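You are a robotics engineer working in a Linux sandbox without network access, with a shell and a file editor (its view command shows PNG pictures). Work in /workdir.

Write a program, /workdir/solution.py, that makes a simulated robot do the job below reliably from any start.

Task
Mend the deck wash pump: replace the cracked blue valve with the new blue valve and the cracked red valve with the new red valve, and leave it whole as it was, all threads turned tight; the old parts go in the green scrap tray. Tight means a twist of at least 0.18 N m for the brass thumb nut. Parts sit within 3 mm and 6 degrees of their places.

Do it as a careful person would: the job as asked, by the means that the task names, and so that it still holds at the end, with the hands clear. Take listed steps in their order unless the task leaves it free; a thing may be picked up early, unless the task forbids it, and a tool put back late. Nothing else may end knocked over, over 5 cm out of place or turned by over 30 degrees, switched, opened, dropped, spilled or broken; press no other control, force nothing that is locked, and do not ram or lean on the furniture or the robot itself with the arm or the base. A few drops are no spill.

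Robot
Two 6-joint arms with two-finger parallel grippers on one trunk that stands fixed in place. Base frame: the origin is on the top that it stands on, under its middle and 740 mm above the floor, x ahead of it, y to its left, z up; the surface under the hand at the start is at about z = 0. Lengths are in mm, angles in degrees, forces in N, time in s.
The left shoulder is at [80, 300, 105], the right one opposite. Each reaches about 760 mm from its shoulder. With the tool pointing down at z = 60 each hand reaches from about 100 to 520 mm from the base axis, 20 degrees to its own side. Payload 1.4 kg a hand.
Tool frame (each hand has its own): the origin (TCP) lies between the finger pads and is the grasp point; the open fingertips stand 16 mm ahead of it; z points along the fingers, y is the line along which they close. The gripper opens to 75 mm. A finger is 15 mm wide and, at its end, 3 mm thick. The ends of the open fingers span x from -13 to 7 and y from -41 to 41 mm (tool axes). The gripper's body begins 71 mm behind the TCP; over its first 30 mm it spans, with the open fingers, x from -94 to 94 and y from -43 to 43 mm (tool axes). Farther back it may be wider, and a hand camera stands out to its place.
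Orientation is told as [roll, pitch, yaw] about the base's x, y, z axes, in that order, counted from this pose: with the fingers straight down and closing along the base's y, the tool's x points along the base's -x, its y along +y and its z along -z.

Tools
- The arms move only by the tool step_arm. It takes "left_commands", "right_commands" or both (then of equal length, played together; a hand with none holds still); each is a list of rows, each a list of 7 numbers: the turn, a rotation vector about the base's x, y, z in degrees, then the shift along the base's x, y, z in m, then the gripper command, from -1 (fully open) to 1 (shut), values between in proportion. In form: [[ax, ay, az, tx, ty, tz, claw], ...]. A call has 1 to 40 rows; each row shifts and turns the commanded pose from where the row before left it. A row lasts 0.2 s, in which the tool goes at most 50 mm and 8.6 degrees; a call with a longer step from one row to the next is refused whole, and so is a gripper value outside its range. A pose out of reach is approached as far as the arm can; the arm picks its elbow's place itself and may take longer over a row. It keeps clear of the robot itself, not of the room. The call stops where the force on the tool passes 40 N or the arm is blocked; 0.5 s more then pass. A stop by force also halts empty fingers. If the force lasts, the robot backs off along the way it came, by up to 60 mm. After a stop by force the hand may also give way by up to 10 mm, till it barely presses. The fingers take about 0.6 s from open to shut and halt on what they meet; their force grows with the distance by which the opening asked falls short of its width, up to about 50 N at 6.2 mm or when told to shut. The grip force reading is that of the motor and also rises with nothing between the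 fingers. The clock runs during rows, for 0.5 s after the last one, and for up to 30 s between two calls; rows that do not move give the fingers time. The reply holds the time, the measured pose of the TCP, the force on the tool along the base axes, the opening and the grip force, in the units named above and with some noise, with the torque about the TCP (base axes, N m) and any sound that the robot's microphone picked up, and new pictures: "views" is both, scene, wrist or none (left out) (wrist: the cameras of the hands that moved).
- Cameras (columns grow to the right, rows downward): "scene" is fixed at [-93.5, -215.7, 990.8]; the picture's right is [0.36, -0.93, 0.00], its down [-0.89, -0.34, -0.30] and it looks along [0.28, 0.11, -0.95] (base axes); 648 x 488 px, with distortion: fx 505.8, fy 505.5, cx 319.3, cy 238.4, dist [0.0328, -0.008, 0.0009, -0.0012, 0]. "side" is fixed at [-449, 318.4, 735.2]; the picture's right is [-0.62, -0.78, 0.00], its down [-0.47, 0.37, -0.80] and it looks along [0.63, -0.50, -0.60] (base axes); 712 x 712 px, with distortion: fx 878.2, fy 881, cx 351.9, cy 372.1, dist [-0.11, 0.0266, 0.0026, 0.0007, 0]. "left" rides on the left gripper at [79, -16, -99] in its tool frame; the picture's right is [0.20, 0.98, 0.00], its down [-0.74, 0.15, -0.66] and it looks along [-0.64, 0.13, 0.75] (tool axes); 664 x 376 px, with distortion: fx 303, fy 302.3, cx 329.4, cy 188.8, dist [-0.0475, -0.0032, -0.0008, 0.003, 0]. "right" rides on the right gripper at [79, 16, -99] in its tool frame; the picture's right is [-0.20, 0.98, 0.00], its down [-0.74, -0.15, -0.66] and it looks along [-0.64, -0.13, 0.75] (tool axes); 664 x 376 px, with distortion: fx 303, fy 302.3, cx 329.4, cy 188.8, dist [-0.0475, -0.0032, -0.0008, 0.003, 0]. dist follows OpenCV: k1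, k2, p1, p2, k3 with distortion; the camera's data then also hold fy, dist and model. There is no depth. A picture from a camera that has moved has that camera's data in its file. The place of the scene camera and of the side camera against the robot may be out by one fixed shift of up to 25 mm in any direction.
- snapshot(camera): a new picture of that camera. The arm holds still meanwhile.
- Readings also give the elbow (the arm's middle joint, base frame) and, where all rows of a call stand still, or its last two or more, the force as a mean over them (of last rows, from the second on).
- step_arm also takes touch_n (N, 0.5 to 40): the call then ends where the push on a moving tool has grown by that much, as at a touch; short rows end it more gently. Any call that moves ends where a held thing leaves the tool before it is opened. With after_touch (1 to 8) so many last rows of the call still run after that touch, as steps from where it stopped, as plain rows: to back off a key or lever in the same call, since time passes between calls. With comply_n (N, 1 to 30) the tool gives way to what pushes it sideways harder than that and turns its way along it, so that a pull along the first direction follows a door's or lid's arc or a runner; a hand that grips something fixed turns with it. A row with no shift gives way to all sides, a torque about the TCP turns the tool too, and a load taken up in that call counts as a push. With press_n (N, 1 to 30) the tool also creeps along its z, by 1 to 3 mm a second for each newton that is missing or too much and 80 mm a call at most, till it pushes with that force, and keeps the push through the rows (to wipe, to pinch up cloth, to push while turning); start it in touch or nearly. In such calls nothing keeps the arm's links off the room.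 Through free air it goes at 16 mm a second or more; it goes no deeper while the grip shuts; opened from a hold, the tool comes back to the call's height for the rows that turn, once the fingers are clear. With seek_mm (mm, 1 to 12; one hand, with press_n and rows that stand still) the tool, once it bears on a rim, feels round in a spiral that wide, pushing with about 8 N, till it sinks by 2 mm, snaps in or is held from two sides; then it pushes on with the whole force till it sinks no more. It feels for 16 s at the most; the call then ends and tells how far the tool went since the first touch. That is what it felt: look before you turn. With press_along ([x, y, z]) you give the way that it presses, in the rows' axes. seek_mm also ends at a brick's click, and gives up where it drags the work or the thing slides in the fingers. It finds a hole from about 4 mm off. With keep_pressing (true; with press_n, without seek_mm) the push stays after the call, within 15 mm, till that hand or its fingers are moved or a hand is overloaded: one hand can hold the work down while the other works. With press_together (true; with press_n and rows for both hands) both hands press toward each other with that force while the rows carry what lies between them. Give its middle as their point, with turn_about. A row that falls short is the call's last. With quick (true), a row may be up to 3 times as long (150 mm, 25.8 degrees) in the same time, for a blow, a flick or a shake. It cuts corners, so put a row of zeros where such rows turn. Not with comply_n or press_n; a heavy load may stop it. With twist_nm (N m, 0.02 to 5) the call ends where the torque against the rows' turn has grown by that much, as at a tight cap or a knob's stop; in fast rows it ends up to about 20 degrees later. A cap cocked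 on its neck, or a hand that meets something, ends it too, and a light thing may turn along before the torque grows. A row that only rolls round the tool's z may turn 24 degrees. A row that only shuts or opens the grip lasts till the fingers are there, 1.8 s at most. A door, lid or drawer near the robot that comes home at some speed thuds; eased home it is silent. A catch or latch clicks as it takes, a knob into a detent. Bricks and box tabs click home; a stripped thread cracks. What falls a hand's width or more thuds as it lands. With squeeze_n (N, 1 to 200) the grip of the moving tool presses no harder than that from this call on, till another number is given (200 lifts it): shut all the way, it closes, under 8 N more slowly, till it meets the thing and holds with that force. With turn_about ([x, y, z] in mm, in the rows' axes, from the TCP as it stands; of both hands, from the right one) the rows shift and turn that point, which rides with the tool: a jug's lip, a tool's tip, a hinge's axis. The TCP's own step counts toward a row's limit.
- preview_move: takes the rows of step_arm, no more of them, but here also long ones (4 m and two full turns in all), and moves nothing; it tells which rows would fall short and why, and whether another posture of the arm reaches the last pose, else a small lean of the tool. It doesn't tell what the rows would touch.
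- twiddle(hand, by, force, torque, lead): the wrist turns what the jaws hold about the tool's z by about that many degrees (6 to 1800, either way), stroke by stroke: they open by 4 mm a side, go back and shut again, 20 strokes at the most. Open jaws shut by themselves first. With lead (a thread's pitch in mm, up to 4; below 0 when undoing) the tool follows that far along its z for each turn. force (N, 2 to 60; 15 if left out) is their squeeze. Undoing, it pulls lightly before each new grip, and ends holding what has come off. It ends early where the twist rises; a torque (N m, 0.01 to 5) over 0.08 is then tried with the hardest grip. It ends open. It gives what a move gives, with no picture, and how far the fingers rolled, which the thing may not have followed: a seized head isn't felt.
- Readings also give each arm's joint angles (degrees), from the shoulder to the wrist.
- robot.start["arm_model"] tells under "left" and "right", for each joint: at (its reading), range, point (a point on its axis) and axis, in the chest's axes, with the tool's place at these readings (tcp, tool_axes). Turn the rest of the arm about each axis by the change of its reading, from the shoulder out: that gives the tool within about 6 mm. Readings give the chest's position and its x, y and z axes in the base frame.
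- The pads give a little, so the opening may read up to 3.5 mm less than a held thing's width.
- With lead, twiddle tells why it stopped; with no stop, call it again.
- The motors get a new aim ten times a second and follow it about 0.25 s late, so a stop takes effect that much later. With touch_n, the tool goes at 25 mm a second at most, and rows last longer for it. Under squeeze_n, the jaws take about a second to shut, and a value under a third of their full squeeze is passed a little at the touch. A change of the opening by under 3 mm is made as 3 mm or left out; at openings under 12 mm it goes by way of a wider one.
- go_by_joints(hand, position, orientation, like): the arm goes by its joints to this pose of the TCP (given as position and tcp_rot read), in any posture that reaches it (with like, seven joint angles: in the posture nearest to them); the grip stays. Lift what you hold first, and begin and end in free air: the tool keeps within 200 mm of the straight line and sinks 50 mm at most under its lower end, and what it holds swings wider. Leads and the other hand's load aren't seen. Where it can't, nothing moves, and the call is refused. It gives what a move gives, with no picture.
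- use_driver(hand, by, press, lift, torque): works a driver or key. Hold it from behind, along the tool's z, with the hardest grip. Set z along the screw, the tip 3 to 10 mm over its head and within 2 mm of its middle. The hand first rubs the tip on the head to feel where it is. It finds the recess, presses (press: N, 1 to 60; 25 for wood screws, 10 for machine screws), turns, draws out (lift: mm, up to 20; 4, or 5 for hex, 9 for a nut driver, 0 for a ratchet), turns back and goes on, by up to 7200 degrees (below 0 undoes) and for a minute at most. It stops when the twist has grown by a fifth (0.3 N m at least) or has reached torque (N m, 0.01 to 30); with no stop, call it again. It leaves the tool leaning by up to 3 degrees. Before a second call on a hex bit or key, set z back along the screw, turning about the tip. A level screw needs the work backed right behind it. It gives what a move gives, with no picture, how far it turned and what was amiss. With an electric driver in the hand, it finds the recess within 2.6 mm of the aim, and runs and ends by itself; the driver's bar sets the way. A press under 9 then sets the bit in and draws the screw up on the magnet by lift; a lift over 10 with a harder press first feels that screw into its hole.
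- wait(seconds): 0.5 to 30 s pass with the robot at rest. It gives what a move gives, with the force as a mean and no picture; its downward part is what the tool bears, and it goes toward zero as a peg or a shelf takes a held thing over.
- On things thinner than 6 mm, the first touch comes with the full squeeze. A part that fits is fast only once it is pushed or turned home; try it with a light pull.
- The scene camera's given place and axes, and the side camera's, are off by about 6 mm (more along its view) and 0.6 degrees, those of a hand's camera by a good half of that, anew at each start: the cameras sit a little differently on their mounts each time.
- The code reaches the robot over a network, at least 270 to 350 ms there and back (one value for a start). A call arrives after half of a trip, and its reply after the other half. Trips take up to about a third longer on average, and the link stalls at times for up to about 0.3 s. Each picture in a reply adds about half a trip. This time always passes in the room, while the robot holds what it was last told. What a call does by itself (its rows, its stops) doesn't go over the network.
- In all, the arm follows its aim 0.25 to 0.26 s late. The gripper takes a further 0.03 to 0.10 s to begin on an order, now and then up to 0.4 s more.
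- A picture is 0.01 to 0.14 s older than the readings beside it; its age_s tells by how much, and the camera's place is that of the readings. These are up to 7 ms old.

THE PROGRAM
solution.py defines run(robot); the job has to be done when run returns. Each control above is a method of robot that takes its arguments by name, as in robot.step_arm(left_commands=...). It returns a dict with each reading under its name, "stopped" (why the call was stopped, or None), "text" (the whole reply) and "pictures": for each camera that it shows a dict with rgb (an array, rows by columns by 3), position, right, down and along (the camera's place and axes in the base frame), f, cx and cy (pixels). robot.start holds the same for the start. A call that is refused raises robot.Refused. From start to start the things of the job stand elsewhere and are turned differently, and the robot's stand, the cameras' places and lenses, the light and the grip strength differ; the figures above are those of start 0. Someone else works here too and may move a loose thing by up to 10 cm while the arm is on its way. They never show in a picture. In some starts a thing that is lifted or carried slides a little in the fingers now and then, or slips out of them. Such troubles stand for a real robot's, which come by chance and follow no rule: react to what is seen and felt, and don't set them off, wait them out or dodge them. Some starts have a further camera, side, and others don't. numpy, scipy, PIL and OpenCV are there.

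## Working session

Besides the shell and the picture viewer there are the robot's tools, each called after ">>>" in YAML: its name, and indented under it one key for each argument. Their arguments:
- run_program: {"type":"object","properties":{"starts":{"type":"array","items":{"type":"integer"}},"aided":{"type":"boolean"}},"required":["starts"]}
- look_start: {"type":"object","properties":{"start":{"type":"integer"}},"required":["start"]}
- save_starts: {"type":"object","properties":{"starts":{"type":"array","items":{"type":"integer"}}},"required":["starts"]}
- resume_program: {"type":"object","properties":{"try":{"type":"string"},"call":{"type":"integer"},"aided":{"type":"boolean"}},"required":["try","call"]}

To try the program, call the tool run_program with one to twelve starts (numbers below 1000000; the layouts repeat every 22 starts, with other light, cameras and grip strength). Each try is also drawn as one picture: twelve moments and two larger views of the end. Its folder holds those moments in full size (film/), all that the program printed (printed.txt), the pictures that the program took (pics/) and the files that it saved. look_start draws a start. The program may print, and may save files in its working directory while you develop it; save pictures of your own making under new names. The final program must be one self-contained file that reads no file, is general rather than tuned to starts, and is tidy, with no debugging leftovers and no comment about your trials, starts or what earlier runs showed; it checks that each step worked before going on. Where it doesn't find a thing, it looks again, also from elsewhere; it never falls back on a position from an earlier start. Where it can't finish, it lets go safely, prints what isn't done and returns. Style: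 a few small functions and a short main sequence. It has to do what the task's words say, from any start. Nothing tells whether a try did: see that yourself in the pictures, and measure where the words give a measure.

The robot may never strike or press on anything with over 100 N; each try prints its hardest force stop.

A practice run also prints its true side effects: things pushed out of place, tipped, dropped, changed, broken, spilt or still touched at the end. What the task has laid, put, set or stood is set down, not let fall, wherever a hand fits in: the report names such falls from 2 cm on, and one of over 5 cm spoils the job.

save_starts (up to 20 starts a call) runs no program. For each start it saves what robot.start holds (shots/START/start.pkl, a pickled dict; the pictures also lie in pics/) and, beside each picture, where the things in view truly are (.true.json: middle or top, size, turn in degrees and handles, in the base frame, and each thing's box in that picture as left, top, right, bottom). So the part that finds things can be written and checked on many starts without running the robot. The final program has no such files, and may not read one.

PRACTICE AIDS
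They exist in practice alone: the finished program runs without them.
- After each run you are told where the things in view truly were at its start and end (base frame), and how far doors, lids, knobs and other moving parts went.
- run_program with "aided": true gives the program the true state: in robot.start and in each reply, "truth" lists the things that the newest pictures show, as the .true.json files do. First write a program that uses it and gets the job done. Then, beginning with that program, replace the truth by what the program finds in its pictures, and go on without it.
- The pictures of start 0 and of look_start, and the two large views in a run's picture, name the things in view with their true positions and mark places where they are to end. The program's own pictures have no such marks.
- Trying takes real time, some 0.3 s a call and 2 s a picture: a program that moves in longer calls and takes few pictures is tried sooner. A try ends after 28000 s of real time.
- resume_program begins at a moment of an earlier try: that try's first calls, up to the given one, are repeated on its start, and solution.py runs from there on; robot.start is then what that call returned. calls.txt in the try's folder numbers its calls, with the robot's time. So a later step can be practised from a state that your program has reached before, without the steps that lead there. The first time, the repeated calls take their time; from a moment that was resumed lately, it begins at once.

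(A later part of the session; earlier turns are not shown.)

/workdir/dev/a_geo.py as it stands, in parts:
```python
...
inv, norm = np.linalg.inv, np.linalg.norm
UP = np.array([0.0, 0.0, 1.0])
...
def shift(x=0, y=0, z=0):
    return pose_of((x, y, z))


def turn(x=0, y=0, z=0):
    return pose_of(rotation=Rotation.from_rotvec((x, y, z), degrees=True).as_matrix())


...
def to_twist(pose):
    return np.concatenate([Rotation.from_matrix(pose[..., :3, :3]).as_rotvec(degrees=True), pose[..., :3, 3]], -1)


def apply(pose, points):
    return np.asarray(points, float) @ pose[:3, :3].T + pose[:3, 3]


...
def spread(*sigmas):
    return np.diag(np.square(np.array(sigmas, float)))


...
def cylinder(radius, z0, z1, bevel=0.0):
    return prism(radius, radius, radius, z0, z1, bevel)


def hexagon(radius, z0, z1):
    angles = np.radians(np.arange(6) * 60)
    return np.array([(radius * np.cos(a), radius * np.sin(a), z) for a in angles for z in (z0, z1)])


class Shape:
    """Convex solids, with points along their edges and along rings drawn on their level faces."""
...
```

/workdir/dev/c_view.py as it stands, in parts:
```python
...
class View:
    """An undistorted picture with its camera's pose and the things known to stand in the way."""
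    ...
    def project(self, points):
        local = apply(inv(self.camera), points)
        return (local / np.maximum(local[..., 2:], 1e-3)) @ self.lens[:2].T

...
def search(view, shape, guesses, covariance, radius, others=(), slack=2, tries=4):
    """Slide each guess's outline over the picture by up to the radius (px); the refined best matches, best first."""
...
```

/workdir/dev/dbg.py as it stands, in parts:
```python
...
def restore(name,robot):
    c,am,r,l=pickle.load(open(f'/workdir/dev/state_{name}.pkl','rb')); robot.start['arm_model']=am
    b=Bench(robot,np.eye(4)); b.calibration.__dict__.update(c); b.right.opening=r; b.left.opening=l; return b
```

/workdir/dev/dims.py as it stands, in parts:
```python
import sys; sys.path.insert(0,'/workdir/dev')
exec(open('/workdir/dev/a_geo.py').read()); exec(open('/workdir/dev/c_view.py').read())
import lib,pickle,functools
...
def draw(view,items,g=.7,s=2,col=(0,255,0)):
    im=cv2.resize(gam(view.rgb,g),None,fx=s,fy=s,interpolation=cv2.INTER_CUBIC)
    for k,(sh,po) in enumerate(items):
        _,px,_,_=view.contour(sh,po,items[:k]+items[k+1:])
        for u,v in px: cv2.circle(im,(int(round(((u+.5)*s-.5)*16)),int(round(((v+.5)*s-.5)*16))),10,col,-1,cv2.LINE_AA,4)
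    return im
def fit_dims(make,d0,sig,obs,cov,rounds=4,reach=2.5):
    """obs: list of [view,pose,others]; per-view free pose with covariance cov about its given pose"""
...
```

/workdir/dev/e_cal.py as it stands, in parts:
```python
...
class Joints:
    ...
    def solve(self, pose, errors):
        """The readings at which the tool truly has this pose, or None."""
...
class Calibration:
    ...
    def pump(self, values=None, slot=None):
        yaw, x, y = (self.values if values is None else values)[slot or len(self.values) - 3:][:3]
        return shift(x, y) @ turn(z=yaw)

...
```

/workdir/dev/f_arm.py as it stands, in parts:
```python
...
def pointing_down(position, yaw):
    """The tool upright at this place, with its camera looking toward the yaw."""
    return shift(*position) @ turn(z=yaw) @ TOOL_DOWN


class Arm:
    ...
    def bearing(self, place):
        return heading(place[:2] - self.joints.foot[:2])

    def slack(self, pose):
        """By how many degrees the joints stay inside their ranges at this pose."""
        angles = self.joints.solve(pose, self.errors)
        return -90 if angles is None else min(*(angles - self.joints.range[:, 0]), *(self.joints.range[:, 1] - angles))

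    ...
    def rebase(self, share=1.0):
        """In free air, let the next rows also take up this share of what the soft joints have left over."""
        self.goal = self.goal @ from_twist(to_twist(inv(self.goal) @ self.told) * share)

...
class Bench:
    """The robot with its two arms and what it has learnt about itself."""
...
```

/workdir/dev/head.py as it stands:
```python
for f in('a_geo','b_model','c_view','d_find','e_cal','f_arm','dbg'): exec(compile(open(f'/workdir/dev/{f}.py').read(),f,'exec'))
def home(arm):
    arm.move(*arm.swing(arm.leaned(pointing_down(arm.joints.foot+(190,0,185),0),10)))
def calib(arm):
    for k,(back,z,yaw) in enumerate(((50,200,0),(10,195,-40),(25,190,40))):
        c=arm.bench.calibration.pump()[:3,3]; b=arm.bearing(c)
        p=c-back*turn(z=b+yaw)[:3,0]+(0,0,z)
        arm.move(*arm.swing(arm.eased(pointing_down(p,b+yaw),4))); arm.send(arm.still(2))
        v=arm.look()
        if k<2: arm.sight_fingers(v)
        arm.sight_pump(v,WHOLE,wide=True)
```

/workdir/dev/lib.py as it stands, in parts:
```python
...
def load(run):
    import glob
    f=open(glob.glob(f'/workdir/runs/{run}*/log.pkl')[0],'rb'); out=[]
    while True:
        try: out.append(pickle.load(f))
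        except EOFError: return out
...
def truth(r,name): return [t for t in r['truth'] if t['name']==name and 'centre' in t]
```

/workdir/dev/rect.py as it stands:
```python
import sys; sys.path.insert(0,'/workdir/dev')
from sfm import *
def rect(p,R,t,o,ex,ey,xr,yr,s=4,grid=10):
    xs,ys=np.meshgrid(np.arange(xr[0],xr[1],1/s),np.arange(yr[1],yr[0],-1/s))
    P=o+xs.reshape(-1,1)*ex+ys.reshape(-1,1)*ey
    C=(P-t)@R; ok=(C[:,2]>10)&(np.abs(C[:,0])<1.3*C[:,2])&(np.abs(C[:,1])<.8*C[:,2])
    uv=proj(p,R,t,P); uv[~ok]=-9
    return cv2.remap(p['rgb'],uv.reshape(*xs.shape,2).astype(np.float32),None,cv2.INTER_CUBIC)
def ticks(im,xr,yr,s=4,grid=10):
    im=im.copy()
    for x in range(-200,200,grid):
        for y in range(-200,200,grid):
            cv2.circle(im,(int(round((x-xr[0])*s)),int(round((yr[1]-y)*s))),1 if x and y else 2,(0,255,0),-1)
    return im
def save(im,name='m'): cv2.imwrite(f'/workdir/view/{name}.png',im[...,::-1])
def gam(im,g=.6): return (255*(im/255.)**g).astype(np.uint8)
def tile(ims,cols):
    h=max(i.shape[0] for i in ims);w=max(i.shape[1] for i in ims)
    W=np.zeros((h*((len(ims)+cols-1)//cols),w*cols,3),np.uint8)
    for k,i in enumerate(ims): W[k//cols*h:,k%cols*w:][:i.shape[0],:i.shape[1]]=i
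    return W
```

View /workdir/view/m.png

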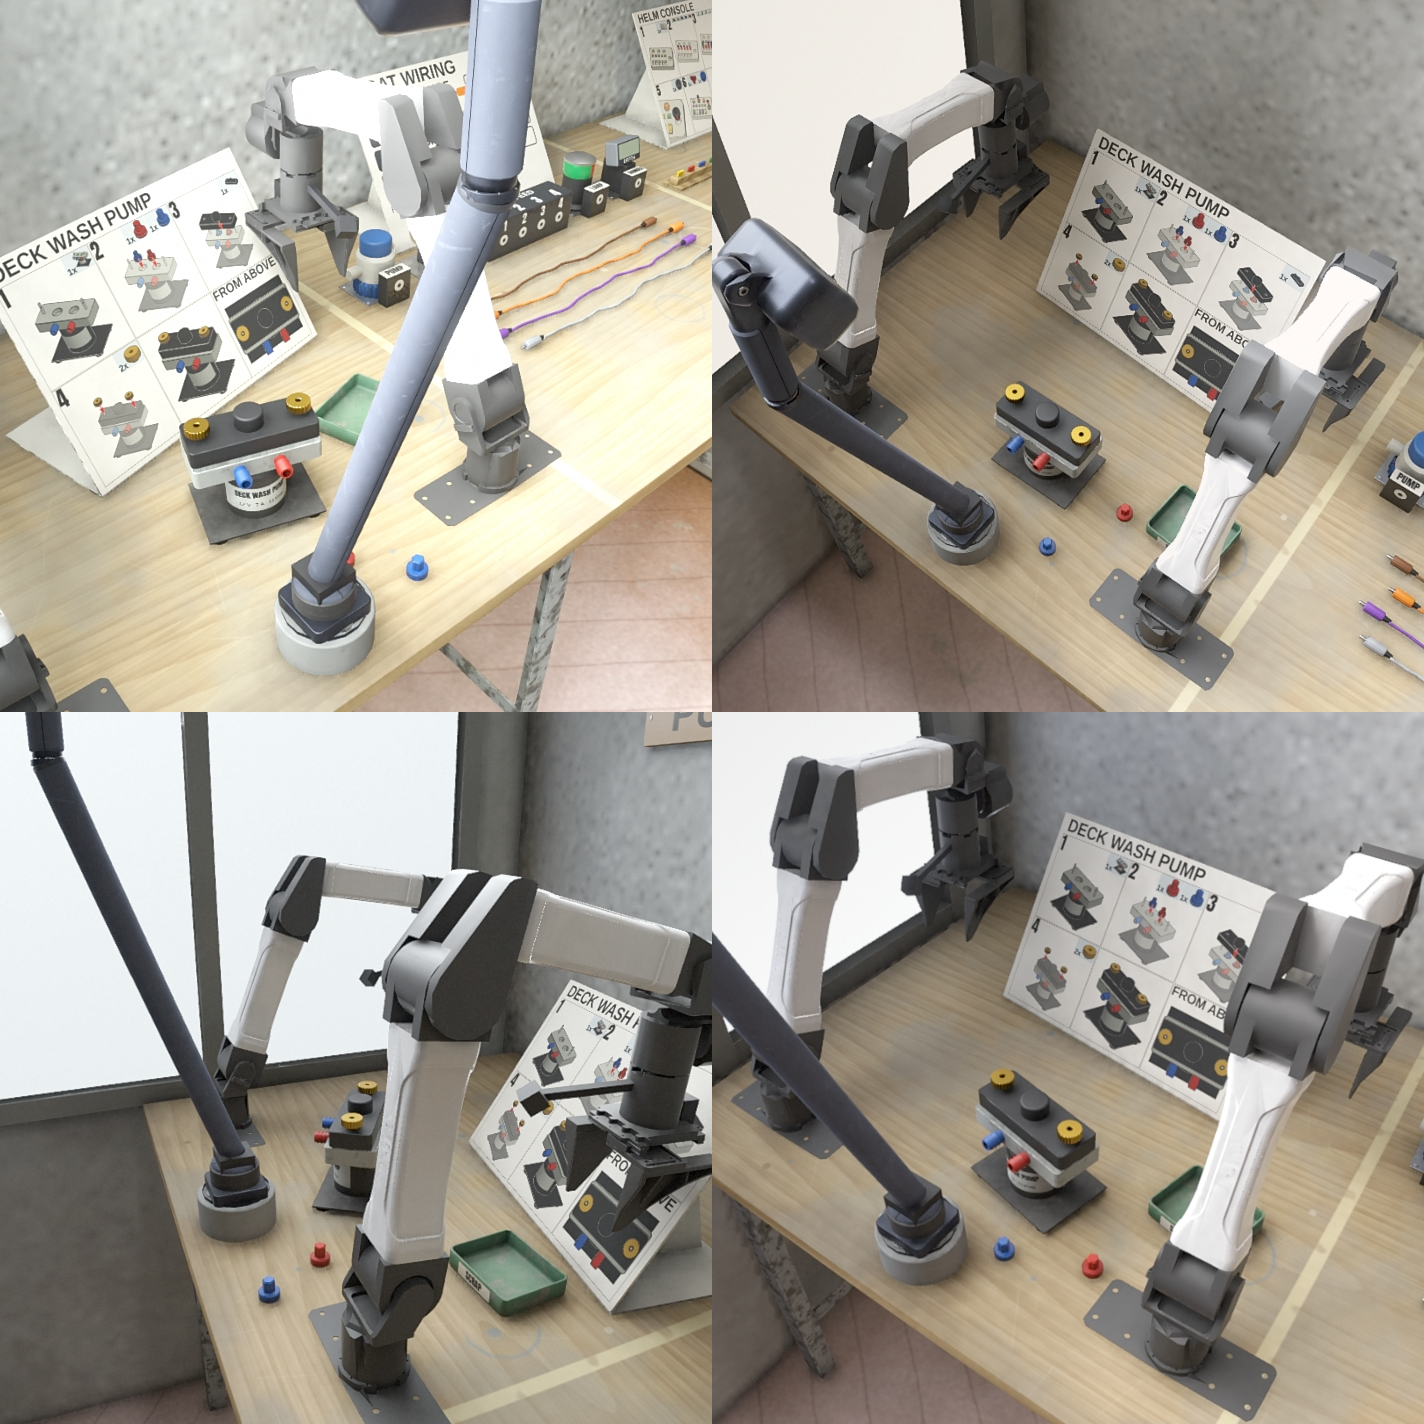

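View /workdir/runs/011_start16/film.png

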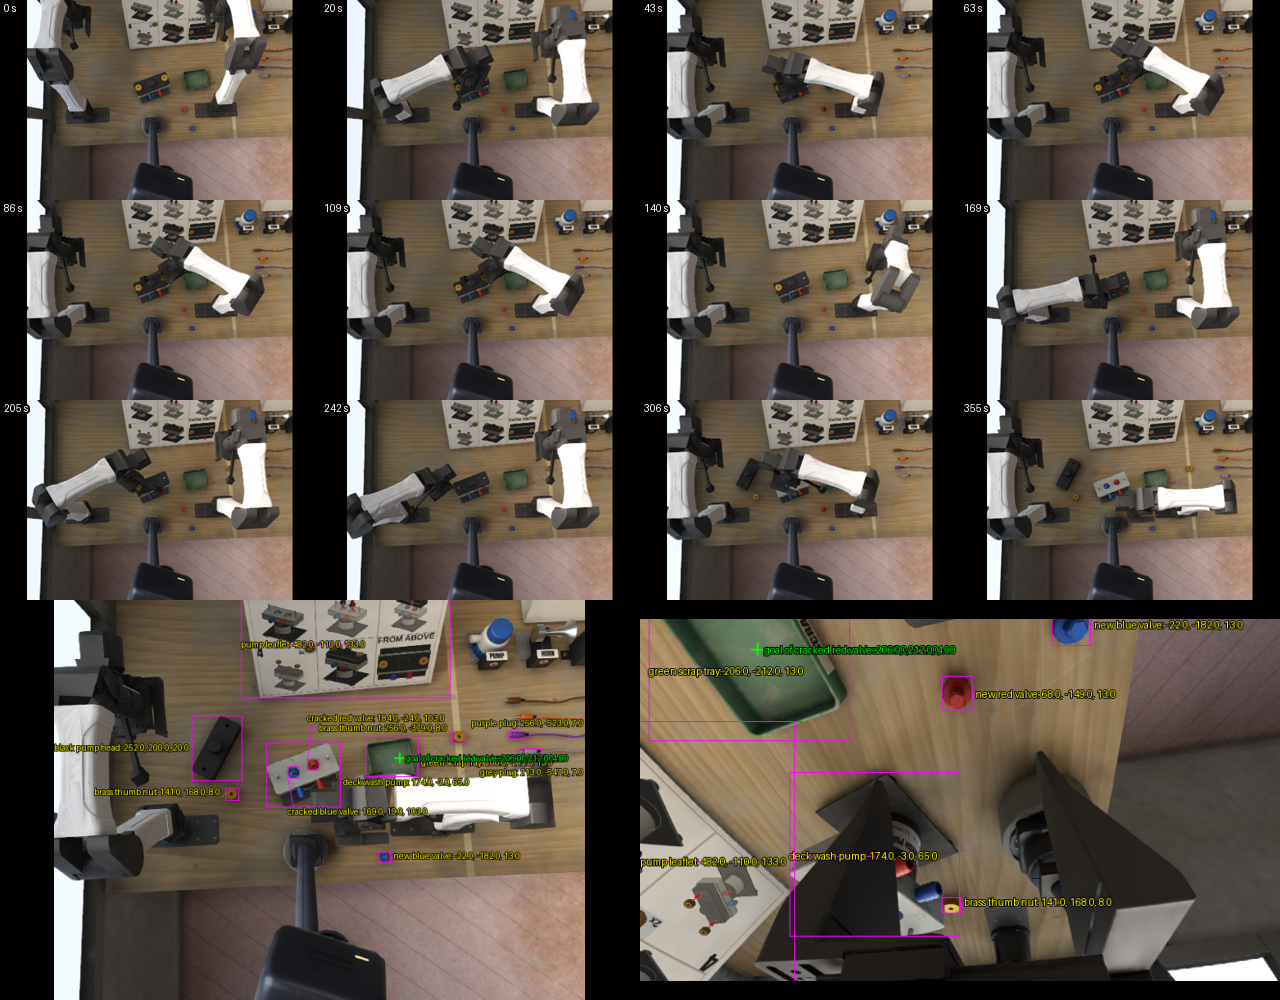

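```bash
cd /workdir; cat > solution.py <<'E'
exec(open('/workdir/dev/head.py').read())
import time,re
def run(robot):
    c=lib.truth(robot.start,'deck wash pump')[0]['centre']
    b=Bench(robot,np.eye(4)); home(b.right); home(b.left)
    b.calibration.values[:]=0
    a=b.right; a.rebase(); rng=np.random.default_rng(int(c[0])); out=[]; t0=time.time()
    def row(A,B): return [*map(float,to_twist(B@inv(A))[:3]),*map(float,(B[:3,3]-A[:3,3])/1000),-0.0]
    while time.time()-t0<200:
        p=np.array([rng.uniform(-100,260),rng.uniform(-270,-50),rng.choice([24,24,24,60,100,150])])
        if norm(p[:2])<65 or norm(p[:2]-(60,-300))<65: continue
        roll=rng.uniform(-120,120); lean=rng.choice([0,0,-15,-30,15,30])
        T=pointing_down(p,a.bearing(p)+roll)@turn(y=-lean)
        q=a.joints.solve(T,a.errors)
        if q is None or a.slack(T)<0: continue
        far=a.joints.foot+turn(z=a.bearing(p))[:3,0]*180+(0,0,150)
        ps=[a.told,pointing_down(far,a.bearing(p)),pointing_down(far,a.bearing(p)+roll),T]
        r=robot.preview_move(right_commands=[row(A,B) for A,B in zip(ps,ps[1:])])
        out.append((p,roll,lean,T,q,r['text']))
        if len(out)<6: log(p,roll,lean,q,{k:v for k,v in r.items() if not k.startswith(('left','right_','chest','truth','pict'))})
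    pickle.dump(out,open('survey.pkl','wb')); log(len(out))
E
```

```text
(no output)
```

>>> run_program:
  starts: [1,0,16]
  aided: true

```text
start 1: the program ran to its end; ended at 101 s after 294 calls; force stops 0; side effects: none; picture: runs/012_start1/film.png
truly, at the start (base frame, mm): deck wash pump middle [164.0, -21.0, 65.0], turned -89.0 degrees; new blue valve middle [55.0, -108.0, 13.0], turned -88.0 degrees; new red valve middle [166.0, -163.0, 13.0], turned -82.0 degrees; black pump head middle [166.0, -21.0, 120.0], turned -89.0 degrees; brass thumb nut middle [165.0, 37.0, 130.0], turned -89.0 degrees; brass thumb nut middle [168.0, -79.0, 130.0], turned -89.0 degrees; green scrap tray top [203.0, -257.0, 4.0], turned 86.0 degrees; green scrap tray middle [203.0, -257.0, 13.0], turned -94.0 degrees; brown plug middle [342.0, -523.0, 7.0], turned 0.0 degrees; purple plug middle [256.0, -523.0, 7.0], turned 0.0 degrees; orange plug middle [299.0, -547.0, 7.0], turned 0.0 degrees; pump leaflet middle [497.0, -9.0, 133.0], turned -94.0 degrees; grey plug middle [213.0, -547.0, 7.0], turned 0.0 degrees
truly, at the end (base frame, mm): deck wash pump middle [164.0, -21.0, 65.0], turned -89.0 degrees; new blue valve middle [55.0, -108.0, 13.0], turned -88.0 degrees; new red valve middle [166.0, -163.0, 13.0], turned -82.0 degrees; black pump head middle [166.0, -21.0, 120.0], turned -89.0 degrees; brass thumb nut middle [165.0, 37.0, 130.0], turned -89.0 degrees; brass thumb nut middle [168.0, -79.0, 130.0], turned -89.0 degrees; green scrap tray top [203.0, -257.0, 4.0], turned 86.0 degrees; green scrap tray middle [203.0, -257.0, 13.0], turned -94.0 degrees; purple plug middle [256.0, -523.0, 7.0], turned 0.0 degrees; brown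 plug middle [342.0, -523.0, 7.0], turned 0.0 degrees; grey plug middle [213.0, -547.0, 7.0], turned 0.0 degrees; orange plug middle [299.0, -547.0, 7.0], turned 0.0 degrees; pump leaflet middle [497.0, -9.0, 133.0], turned -94.0 degrees

start 0: the program ran to its end; ended at 110 s after 279 calls; force stops 0; side effects: none; picture: runs/012_start0/film.png
truly, at the start (base frame, mm): deck wash pump middle [199.0, -50.0, 65.0], turned -107.0 degrees; new blue valve middle [1.0, -126.0, 13.0], turned -89.0 degrees; new red valve middle [63.0, -74.0, 13.0], turned -58.0 degrees; black pump head middle [201.0, -50.0, 120.0], turned -107.0 degrees; brass thumb nut middle [218.0, 5.0, 130.0], turned -107.0 degrees; brass thumb nut middle [184.0, -106.0, 130.0], turned -107.0 degrees; green scrap tray top [241.0, -246.0, 4.0], turned 109.0 degrees; green scrap tray middle [241.0, -246.0, 13.0], turned -71.0 degrees; pump leaflet middle [467.0, -85.0, 133.0], turned -75.0 degrees; brown plug middle [342.0, -523.0, 7.0], turned 0.0 degrees; purple plug middle [256.0, -523.0, 7.0], turned 0.0 degrees; orange plug middle [299.0, -547.0, 7.0], turned 0.0 degrees; grey plug middle [213.0, -547.0, 7.0], turned 0.0 degrees
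truly, at the end (base frame, mm): deck wash pump middle [199.0, -50.0, 65.0], turned -107.0 degrees; new blue valve middle [1.0, -126.0, 13.0], turned -89.0 degrees; new red valve middle [63.0, -74.0, 13.0], turned -58.0 degrees; black pump head middle [201.0, -50.0, 120.0], turned -107.0 degrees; brass thumb nut middle [218.0, 5.0, 130.0], turned -107.0 degrees; brass thumb nut middle [184.0, -106.0, 130.0], turned -107.0 degrees; green scrap tray top [241.0, -246.0, 4.0], turned 109.0 degrees; green scrap tray middle [241.0, -246.0, 13.0], turned -71.0 degrees; purple plug middle [256.0, -523.0, 7.0], turned 0.0 degrees; brown plug middle [342.0, -523.0, 7.0], turned 0.0 degrees; grey plug middle [213.0, -547.0, 7.0], turned 0.0 degrees; orange plug middle [299.0, -547.0, 7.0], turned 0.0 degrees; pump leaflet middle [467.0, -85.0, 133.0], turned -75.0 degrees

start 16: the program ran to its end; ended at 107 s after 288 calls; force stops 0; side effects: none; picture: runs/012_start16/film.png
truly, at the start (base frame, mm): deck wash pump middle [173.0, -3.0, 65.0], turned -71.0 degrees; new blue valve middle [-22.0, -182.0, 13.0], turned -124.0 degrees; new red valve middle [68.0, -149.0, 13.0], turned -94.0 degrees; black pump head middle [175.0, -3.0, 120.0], turned -71.0 degrees; brass thumb nut middle [157.0, 52.0, 130.0], turned -71.0 degrees; brass thumb nut middle [194.0, -58.0, 130.0], turned -71.0 degrees; green scrap tray top [206.0, -212.0, 4.0], turned 96.0 degrees; pump leaflet middle [482.0, -110.0, 133.0], turned -87.0 degrees; green scrap tray middle [206.0, -212.0, 13.0], turned -84.0 degrees; brown plug middle [342.0, -523.0, 7.0], turned 0.0 degrees; purple plug middle [256.0, -523.0, 7.0], turned 0.0 degrees; orange plug middle [299.0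, -547.0, 7.0], turned 0.0 degrees; grey plug middle [213.0, -547.0, 7.0], turned 0.0 degrees
truly, at the end (base frame, mm): deck wash pump middle [173.0, -3.0, 65.0], turned -71.0 degrees; new blue valve middle [-22.0, -182.0, 13.0], turned -124.0 degrees; new red valve middle [68.0, -149.0, 13.0], turned -94.0 degrees; black pump head middle [175.0, -3.0, 120.0], turned -71.0 degrees; brass thumb nut middle [157.0, 52.0, 130.0], turned -71.0 degrees; brass thumb nut middle [194.0, -58.0, 130.0], turned -71.0 degrees; green scrap tray top [206.0, -212.0, 4.0], turned 96.0 degrees; green scrap tray middle [206.0, -212.0, 13.0], turned -84.0 degrees; purple plug middle [256.0, -523.0, 7.0], turned 0.0 degrees; brown plug middle [342.0, -523.0, 7.0], turned 0.0 degrees; grey plug middle [213.0, -547.0, 7.0], turned 0.0 degrees; orange plug middle [299.0, -547.0, 7.0], turned 0.0 degrees; pump leaflet middle [482.0, -110.0, 133.0], turned -87.0 degrees
```

```bash
cd /workdir; cut -c1-700 runs/012_start1/out.txt; tail -qn1 runs/012*/out.txt
```

```text
[ -73.71 -191.79   24.  ] -81.34990097283321 -15 [116.46  -5.9  138.38  55.88  77.5   55.84] {'stopped': None, 'text': 'right hand would fall short: row 1, 2, 3 (row 1: joint 4 at its end (1 is at the shoulder); short by 271.0 mm and 108.0 degrees; another posture of the arm reaches the last pose)', 'right hand would fall short': 'row 1, 2, 3 (row 1: joint 4 at its end (1 is at the shoulder); short by 271.0 mm and 108.0 degrees; another posture of the arm reaches the last pose)'}
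[-37.26 -57.71  60.  ] -112.39134833112533 -30 [ 84.32   0.16 130.24  52.58  60.14  84.03] {'stopped': None, 'text': 'right hand would fall short: row 1, 2, 3 (row 1: joint 4 at its end (1 is at the shoulder); short by 200.0 mm and 72.0 degrees; no clear posture reaches the last pose from here)', 'right hand would fall short': 'row 1, 2, 3 (row 1: joint 4 at its end (1 is at the shoulder); short by 200.0 mm and 72.0 degrees; no clear posture reaches the last pose from here)'}
[-99.95 -81.7  100.  ] 62.62136954359667 -30 [144.5   23.67  93.02  85.74 110.47 -40.27] {'stopped': None, 'text': 'right hand would fall short: row 1, 2 (row 1: joint 4 at its end (1 is at the shoulder); short by 243.0 mm and 92.0 degrees; another posture of the arm reaches the last pose)', 'right hand would fall short': 'row 1, 2 (row 1: joint 4 at its end (1 is at the shoulder); short by 243.0 mm and 92.0 degrees; another posture of the arm reaches the last pose)'}
[ 59.62 -59.94  24.  ] -9.123614954751815 -15 [ 87.7   21.12 107.63  66.15  88.27   6.5 ] {'stopped': None, 'text': "right hand would fall short: row 3 (row 3: the arm would meet the robot's body; short by 72.0 mm and 8.0 degrees; no clear posture reaches the last pose from here)", 'right hand would fall short': "row 3 (row 3: the arm would meet the robot's body; short by 72.0 mm and 8.0 degrees; no clear posture reaches the last pose from here)"}
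[ 36.15 -65.58  24.  ] -22.49318853689823 15 [ 95.86  -7.56 134.4   39.26  95.7   21.84] {'stopped': None, 'text': "right hand would fall short: row 3 (row 3: the arm would meet the robot's body; short by 83.0 mm and 9.0 degrees; no clear posture reaches the last pose from here)", 'right hand would fall short': "row 3 (row 3: the arm would meet the robot's body; short by 83.0 mm and 9.0 degrees; no clear posture reaches the last pose from here)"}
292
277
292
286
```

```bash
cd /workdir; cat > dev/t_body.py <<'E'
import pickle,glob,re,numpy as np
from scipy.optimize import least_squares,minimize
exec(open('dev/a_geo.py').read())
np.set_printoptions(precision=1,suppress=True,linewidth=200)
D=[d for f in glob.glob('runs/012*/survey.pkl') for d in pickle.load(open(f,'rb'))]
from collections import Counter
print(Counter(re.sub(r'[\d.]+ (mm|deg)','',d[5])[22:] for d in D).most_common(14))
def ok(t):
    if 'every row' in t: return 1
    rows=re.search(r'short: row ([\d, ]+)',t).group(1)
    return int('3' not in rows or 'another posture' in t)
y=np.array([ok(d[5]) for d in D]); T=np.array([d[3] for d in D]); Q=np.array([d[4] for d in D])
print(len(y),y.mean())
def seg(P,a,b):
    a=np.asarray(a,float);b=np.asarray(b,float)
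    if a.ndim==2: a=a[:,None];b=b[:,None]
    d=b-a; t=np.clip(((P-a)*d).sum(-1)/(d*d).sum(-1),0,1); return norm(P-a-t[...,None]*d,axis=-1)
p0=dict(cam=22,camx=82,mot=33,wr=35,fy=30,fx=-20,fr=28,fz=-60,tip=10,base=40,bh=105,pb=46,pbh=20,pole=25,px=-170,up=30,sh=38)
names=list(p0)
def clear(v,parts=False):
    p=dict(zip(names,v))
    S=[(p['camx'],16,-102,p['cam']),(-44,0,-95,p['mot']),(-44,0,-125,p['mot']),(-44,0,-165,p['wr']),(-44,0,-205,p['wr']),(-44,0,-240,p['wr'])]
    for s in(-1,1): S+=[(p['fx'],s*p['fy'],p['fz'],p['fr']),(-4,s*22,3,p['tip']),(-12,s*24,-25,p['tip']+8)]
    S=np.array(S); P=np.einsum('nij,kj->nki',T[:,:3,:3],S[:,:3])+T[:,None,:3,3]
    f=np.array([60,-300,0.]); u=np.c_[np.cos(np.radians(Q[:,0])),np.sin(np.radians(Q[:,0])),0*Q[:,0]]; sh=f+20*u+(0,0,105)
    el=sh+264*(u*np.sin(np.radians(Q[:,1:2]))+UP*np.cos(np.radians(Q[:,1:2])))
    d=np.stack([seg(P,f,f+(0,0,p['bh']))-p['base'],seg(P,(0,0,-1),(0,0,p['pbh']))-p['pb'],seg(P,(0,0,60),(p['px'],0,560))-p['pole'],seg(P,sh,el)-p['up'],norm(P-sh[:,None],axis=-1)-p['sh']],-1)-S[:,3,None]
    return d if parts else -np.log(np.exp(-d/2).sum((1,2)))*2
v0=np.array(list(p0.values()),float)
def loss(v):
    z=(clear(v[:-1])-v[-1])/3*(2*y-1); return -np.log(.02+.98/(1+np.exp(-np.clip(z,-30,30)))).sum()+(((v[:-1]-v0)/np.where(np.abs(v0)>90,60,14))**2).sum()/2
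c=clear(v0)
for lo in range(-40,70,10): m=(c>=lo)&(c<lo+10); print(lo,m.sum(),y[m].mean().round(2))
r=minimize(loss,np.r_[v0,12],method='BFGS'); print(r.fun,dict(zip(names+['m'],r.x.round(1).tolist())))
c=clear(r.x[:-1])-r.x[-1]; bad=(c>0)!=(y>0); print(bad.sum())
d=clear(r.x[:-1],True)
for i in np.where(bad&(np.abs(c)>8))[0][:30]: print(D[i][0],round(D[i][1]),D[i][2],Q[i],y[i],round(c[i]),np.unravel_index(d[i].argmin(),d[i].shape),D[i][5][28:110])
E
python3 dev/t_body.py
```

```text
[('', 433), ('short: row 1, 2, 3 (row 1: joint 4 at its end (1 is at the shoulder); short by  and rees; another posture of the arm reaches the last pose)', 83), ("short: row 3 (row 3: the arm would meet the robot's body; short by  and rees; no clear posture reaches the last pose from here)", 66), ('short: row 1, 2 (row 1: joint 4 at its end (1 is at the shoulder); short by  and rees; another posture of the arm reaches the last pose)', 50), ('short: row 1, 2, 3 (row 1: joint 4 at its end (1 is at the shoulder); short by  and rees; no clear posture reaches the last pose from here)', 46), ("short: row 2, 3 (row 2: the arm would meet the robot's body; short by  and rees; no clear posture reaches the last pose from here)", 8), ("short: row 2, 3 (row 2: the arm would meet the robot's body; short by  and rees; another posture of the arm reaches the last pose)", 5), ('short: row 1, 2, 3 (row 1: joint 4 at its end (1 is at the shoulder); short by  and rees; no clear posture reaches the last pose from here; it does with the tool turned by [28.0, 10.0, 0.0] degrees about the base axes)', 2), ("short: row 3 (row 3: the arm would meet the robot's body; short by  and rees; no clear posture reaches the last pose from here; it does with the tool turned by [26.0, 15.0, 0.0] degrees about the base axes)", 2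), ('short: row 1, 2, 3 (row 1: joint 4 at its end (1 is at the shoulder); short by  and rees; no clear posture reaches the last pose from here; it does with the tool turned by [13.0, 6.0, -4.0] degrees about the base axes)', 2), ('short: row 1, 2, 3 (row 1: joint 4 at its end (1 is at the shoulder); short by  and rees; no clear posture reaches the last pose from here; it does with the tool turned by [14.0, -6.0, 0.0] degrees about the base axes)', 2), ('short: row 1, 2, 3 (row 1: joint 4 at its end (1 is at the shoulder); short by  and rees; no clear posture reaches the last pose from here; it does with the tool turned by [13.0, -7.0, 0.0] degrees about the base axes)', 2), ('short: row 1, 3 (row 1: joint 4 at its end (1 is at the shoulder); short by  and rees; no clear posture reaches the last pose from here)', 2), ('short: row 1, 2, 3 (row 1: joint 4 at its end (1 is at the shoulder); short by  and rees; no clear posture reaches the last pose from here; it does with the tool turned by [10.0, -11.0, 0.0] degrees about the base axes)', 2)]
855 0.672514619883041
-40 16 0.0
-30 33 0.0
-20 32 0.0
-10 40 0.02
0 58 0.22
10 67 0.33
20 76 0.55
30 88 0.81
40 81 0.93
50 76 0.87
60 67 1.0
136.81599868046 {'cam': 2.2, 'camx': 79.0, 'mot': 33.0, 'wr': 39.2, 'fy': 13.7, 'fx': -36.2, 'fr': 53.8, 'fz': -71.4, 'tip': -0.2, 'base': 69.8, 'bh': 48.2, 'pb': 39.0, 'pbh': 24.3, 'pole': 7.9, 'px': -129.3, 'up': 32.5, 'sh': 29.8, 'm': 27.6}
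47
[-72.  -57.5  24. ] 62 15 [118.5   3.2 123.7  46.   76.8 -61.4] 1 -18 (np.int64(5), np.int64(2))  row 1, 2, 3 (row 1: joint 4 at its end (1 is at the shoulder); short by 223.0 mm 
[ 113.1 -221.4   24. ] -49 -15 [ 32.7 -13.6 144.9  62.3  83.5  25.1] 1 -18 (np.int64(6), np.int64(0)) 
[ -19.4 -177.9   24. ] -77 30 [141.  -25.6 147.6  60.5 119.9  95.2] 1 -9 (np.int64(6), np.int64(0))  row 1, 2 (row 1: joint 4 at its end (1 is at the shoulder); short by 235.0 mm and
[ 149.7 -187.9   24. ] -64 30 [ 69.4 -31.8 150.6  56.6 119.7  80.8] 1 -10 (np.int64(6), np.int64(0)) 
[ -50.6 -208.2   24. ] 115 0 [158.  -29.8 149.6  60.2  90.  -97.4] 1 -23 (np.int64(9), np.int64(0))  row 1, 2, 3 (row 1: joint 4 at its end (1 is at the shoulder); short by 270.0 mm 
[ 114.1 -175.6   60. ] 46 0 [ 77.2 -21.8 136.9  64.8  90.  -34.9] 0 19 (np.int64(0), np.int64(3))  row 3 (row 3: the arm would meet the robot's body; short by 14.0 mm and 0.0 degre
[ 126.5 -157.9   24. ] 83 0 [ 79.9 -19.3 144.   55.4  90.  -67.5] 0 9 (np.int64(9), np.int64(0))  row 3 (row 3: the arm would meet the robot's body; short by 6.0 mm and 0.0 degree
[  22.9 -149.8   24. ] -61 0 [ 91.6 -16.2 141.9  54.3  90.   48.3] 0 19 (np.int64(6), np.int64(0))  row 3 (row 3: the arm would meet the robot's body; short by 13.0 mm and 0.0 degre
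[  58.  -164.6   24. ] -67 -30 [ 59.6   5.9 135.7  63.6  73.2  31.6] 0 14 (np.int64(6), np.int64(0))  row 3 (row 3: the arm would meet the robot's body; short by 52.0 mm and 12.0 degr
[ 111.  -235.3  100. ] -16 30 [ 69.1 -64.  141.4  76.8 105.8  29.4] 1 -20 (np.int64(6), np.int64(3)) 
[ 122.2 -184.3   60. ] 32 -15 [ 74.4  -6.6 130.3  70.4  95.  -19. ] 0 8 (np.int64(0), np.int64(3))  row 3 (row 3: the arm would meet the robot's body; short by 11.0 mm and 2.0 degre
[ 185.9 -253.2   60. ] 108 15 [  20.2  -29.5  139.9   74.4   75.8 -108.8] 1 -12 (np.int64(9), np.int64(3)) 
[ -23.4 -172.6   24. ] 115 0 [139.8 -27.4 148.5  58.9  90.  -98.5] 1 -15 (np.int64(9), np.int64(0))  row 1, 2 (row 1: joint 4 at its end (1 is at the shoulder); short by 233.0 mm and
[ 169.4 -212.5   24. ] -95 15 [ 38.8 -27.  147.   61.6 104.9  95.9] 1 -14 (np.int64(6), np.int64(0)) 
[ 162.1 -223.2   60. ] -93 15 [ 37.2 -32.6 141.2  72.3 105.   93.6] 1 -14 (np.int64(6), np.int64(3)) 
[ 215.2 -223.8   24. ] -18 30 [ 32.1 -40.3 155.7  36.7 101.5  20.6] 1 -14 (np.int64(0), np.int64(0)) 
[ 115.1 -156.5   24. ] 64 0 [ 81.9 -17.  142.4  54.5  90.  -51.5] 0 17 (np.int64(9), np.int64(0))  row 3 (row 3: the arm would meet the robot's body; short by 14.0 mm and 0.0 degre
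```

```bash
cd /workdir; cat > dev/off.py <<'E'
"""offline helper: replay logs with a kept calibration"""
import os,sys; sys.path.insert(0,'/workdir/dev'); os.makedirs('/tmp/off',exist_ok=True); os.chdir('/tmp/off')
exec(open('/workdir/dev/head.py').read())
from rect import tile,save,gam
import dims
from dims import fit_dims,draw
class Fake:
    Refused=Exception
    def __init__(s,st): s.start=dict(st)
def snaps(run,state):
    L=lib.load(run); b=restore(state,Fake(L[0][2])); out={}
    for i,(n,k,r) in enumerate(L):
        if n=='snapshot' and k['camera'] in('left','right'):
            b.reply.update(r); a=getattr(b,k['camera']); v=View(r['pictures'][k['camera']]); a.aim(v); v.tool=a.pose; v.side=a.side; v.truth=r.get('truth'); out[i]=v
    return b,out
E
cat > dev/t_valve.py <<'E'
exec(open('/workdir/dev/off.py').read())
obs=[];tobs=[];vobs=[];hobs=[]
def make(sr,sx,fr,fz,hr,hz,str_,stx,stz,hyaw,sy):
    hexs=[apply(shift(x,sy)@turn(z=hyaw),hexagon(hr,fz,hz)) for x in(-sx,sx)]
    return Shape(BODY_SOLIDS+hexs+[cylinder(str_,100,stz)+(x,0,0) for x in(-stx,stx)],rings=[(x,sy,100,sr) for x in(-sx,sx)])
for run,st in(('011_start0','v199'),('011_start16','v173')):
    b,V=snaps(run,st); ks=sorted(V); P=b.calibration.pump()
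    for k in ks[-17:-9]:
        f=search(V[k],BODY,[P],spread(.5,.5,.7,2,2,2),8)[0]; obs.append([V[k],f.pose,[]])
d=fit_dims(make,dict(sr=13,sx=23,fr=12,fz=100,hr=7,hz=115,str_=3,stx=58,stz=129,hyaw=0,sy=0),{},obs,spread(.5,.5,.5,2,2,2))
ims=[]
for o in obs[1:5]+obs[9:11]:
    im=draw(o[0],[(make(**d),o[3])],s=3); u,v=(o[0].project(apply(o[3],(0,0,108)))*3).astype(int); ims.append(im[max(v-250,0):,max(u-400,0):][:500,:800])
save(tile(ims,2))
E
python3 dev/t_valve.py
```

```text
share [0.04 0.05 0.07 0.13]
share [0.04 0.05 0.07 0.13]
share [0.04 0.05 0.07 0.13]
share [0.04 0.06 0.07 0.14]
{'sr': (12.91, 0.25), 'sx': (23.53, 0.22), 'fr': (12.0, 3.0), 'fz': (99.91, 2.89), 'hr': (7.45, 0.39), 'hz': (115.2, 1.1), 'str_': (2.93, 0.31), 'stx': (57.45, 0.43), 'stz': (128.17, 1.28), 'hyaw': (0.21, 2.66), 'sy': (0.56, 0.42)}
```

View /workdir/view/m.png

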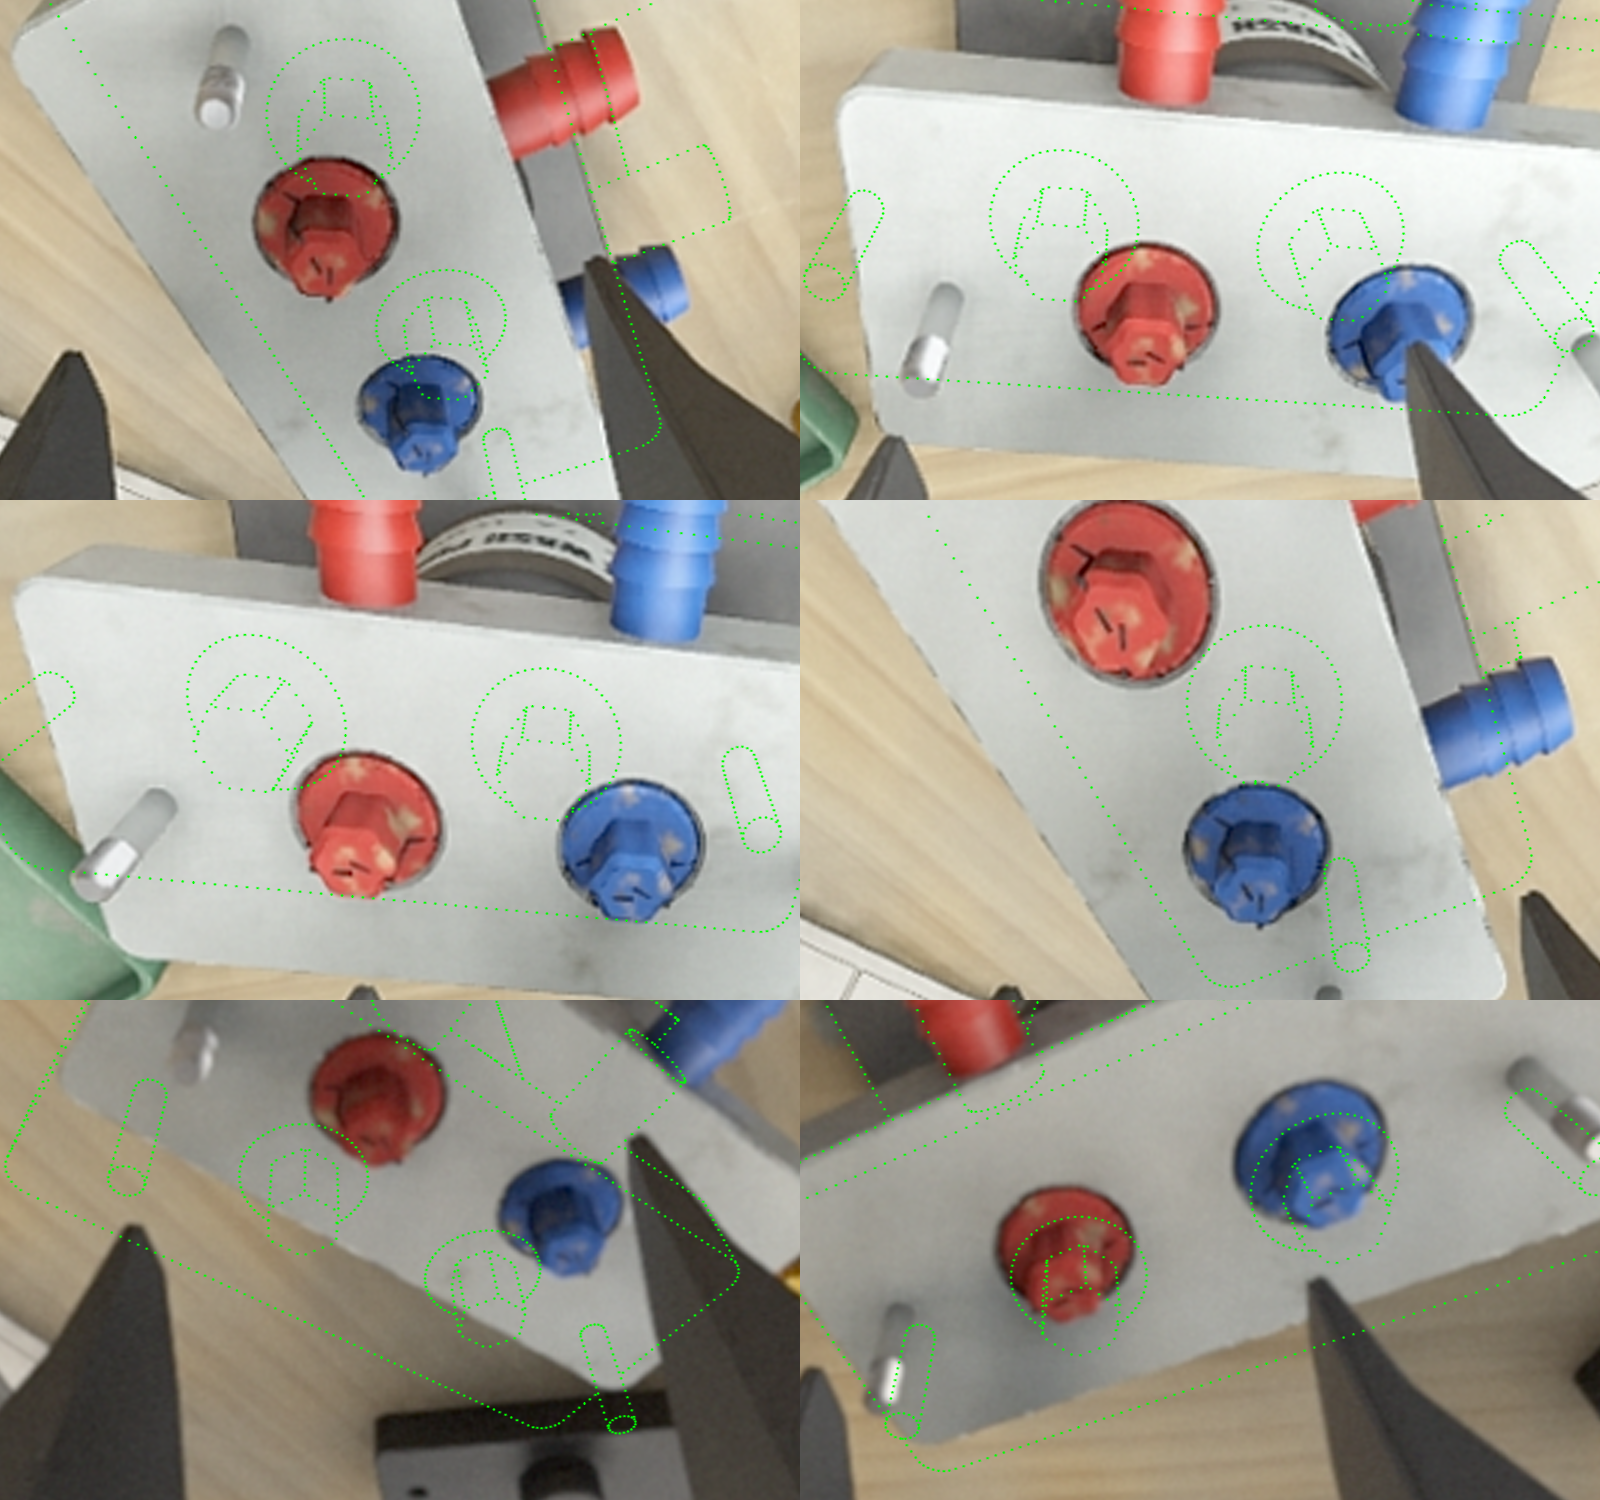

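```bash
cd /workdir; python3 - <<'E'
s=open('dev/off.py').read()
s=s.replace("        if n=='snapshot'","        b.reply.update({x:y for x,y in r.items() if x!='arm_model'})\n        if n=='snapshot'").replace("b.reply.update(r); ","")
open('dev/off.py','w').write(s)
E
python3 dev/t_valve.py
```

```text
share [0.37 0.43 0.49 0.55]
share [0.39 0.45 0.51 0.58]
share [0.41 0.46 0.52 0.59]
share [0.42 0.46 0.52 0.59]
{'sr': (13.26, 0.02), 'sx': (23.08, 0.02), 'fr': (12.0, 3.0), 'fz': (100.82, 0.14), 'hr': (7.21, 0.03), 'hz': (113.91, 0.08), 'str_': (2.76, 0.03), 'stx': (58.14, 0.04), 'stz': (128.89, 0.13), 'hyaw': (-0.22, 0.51), 'sy': (0.29, 0.03)}
```

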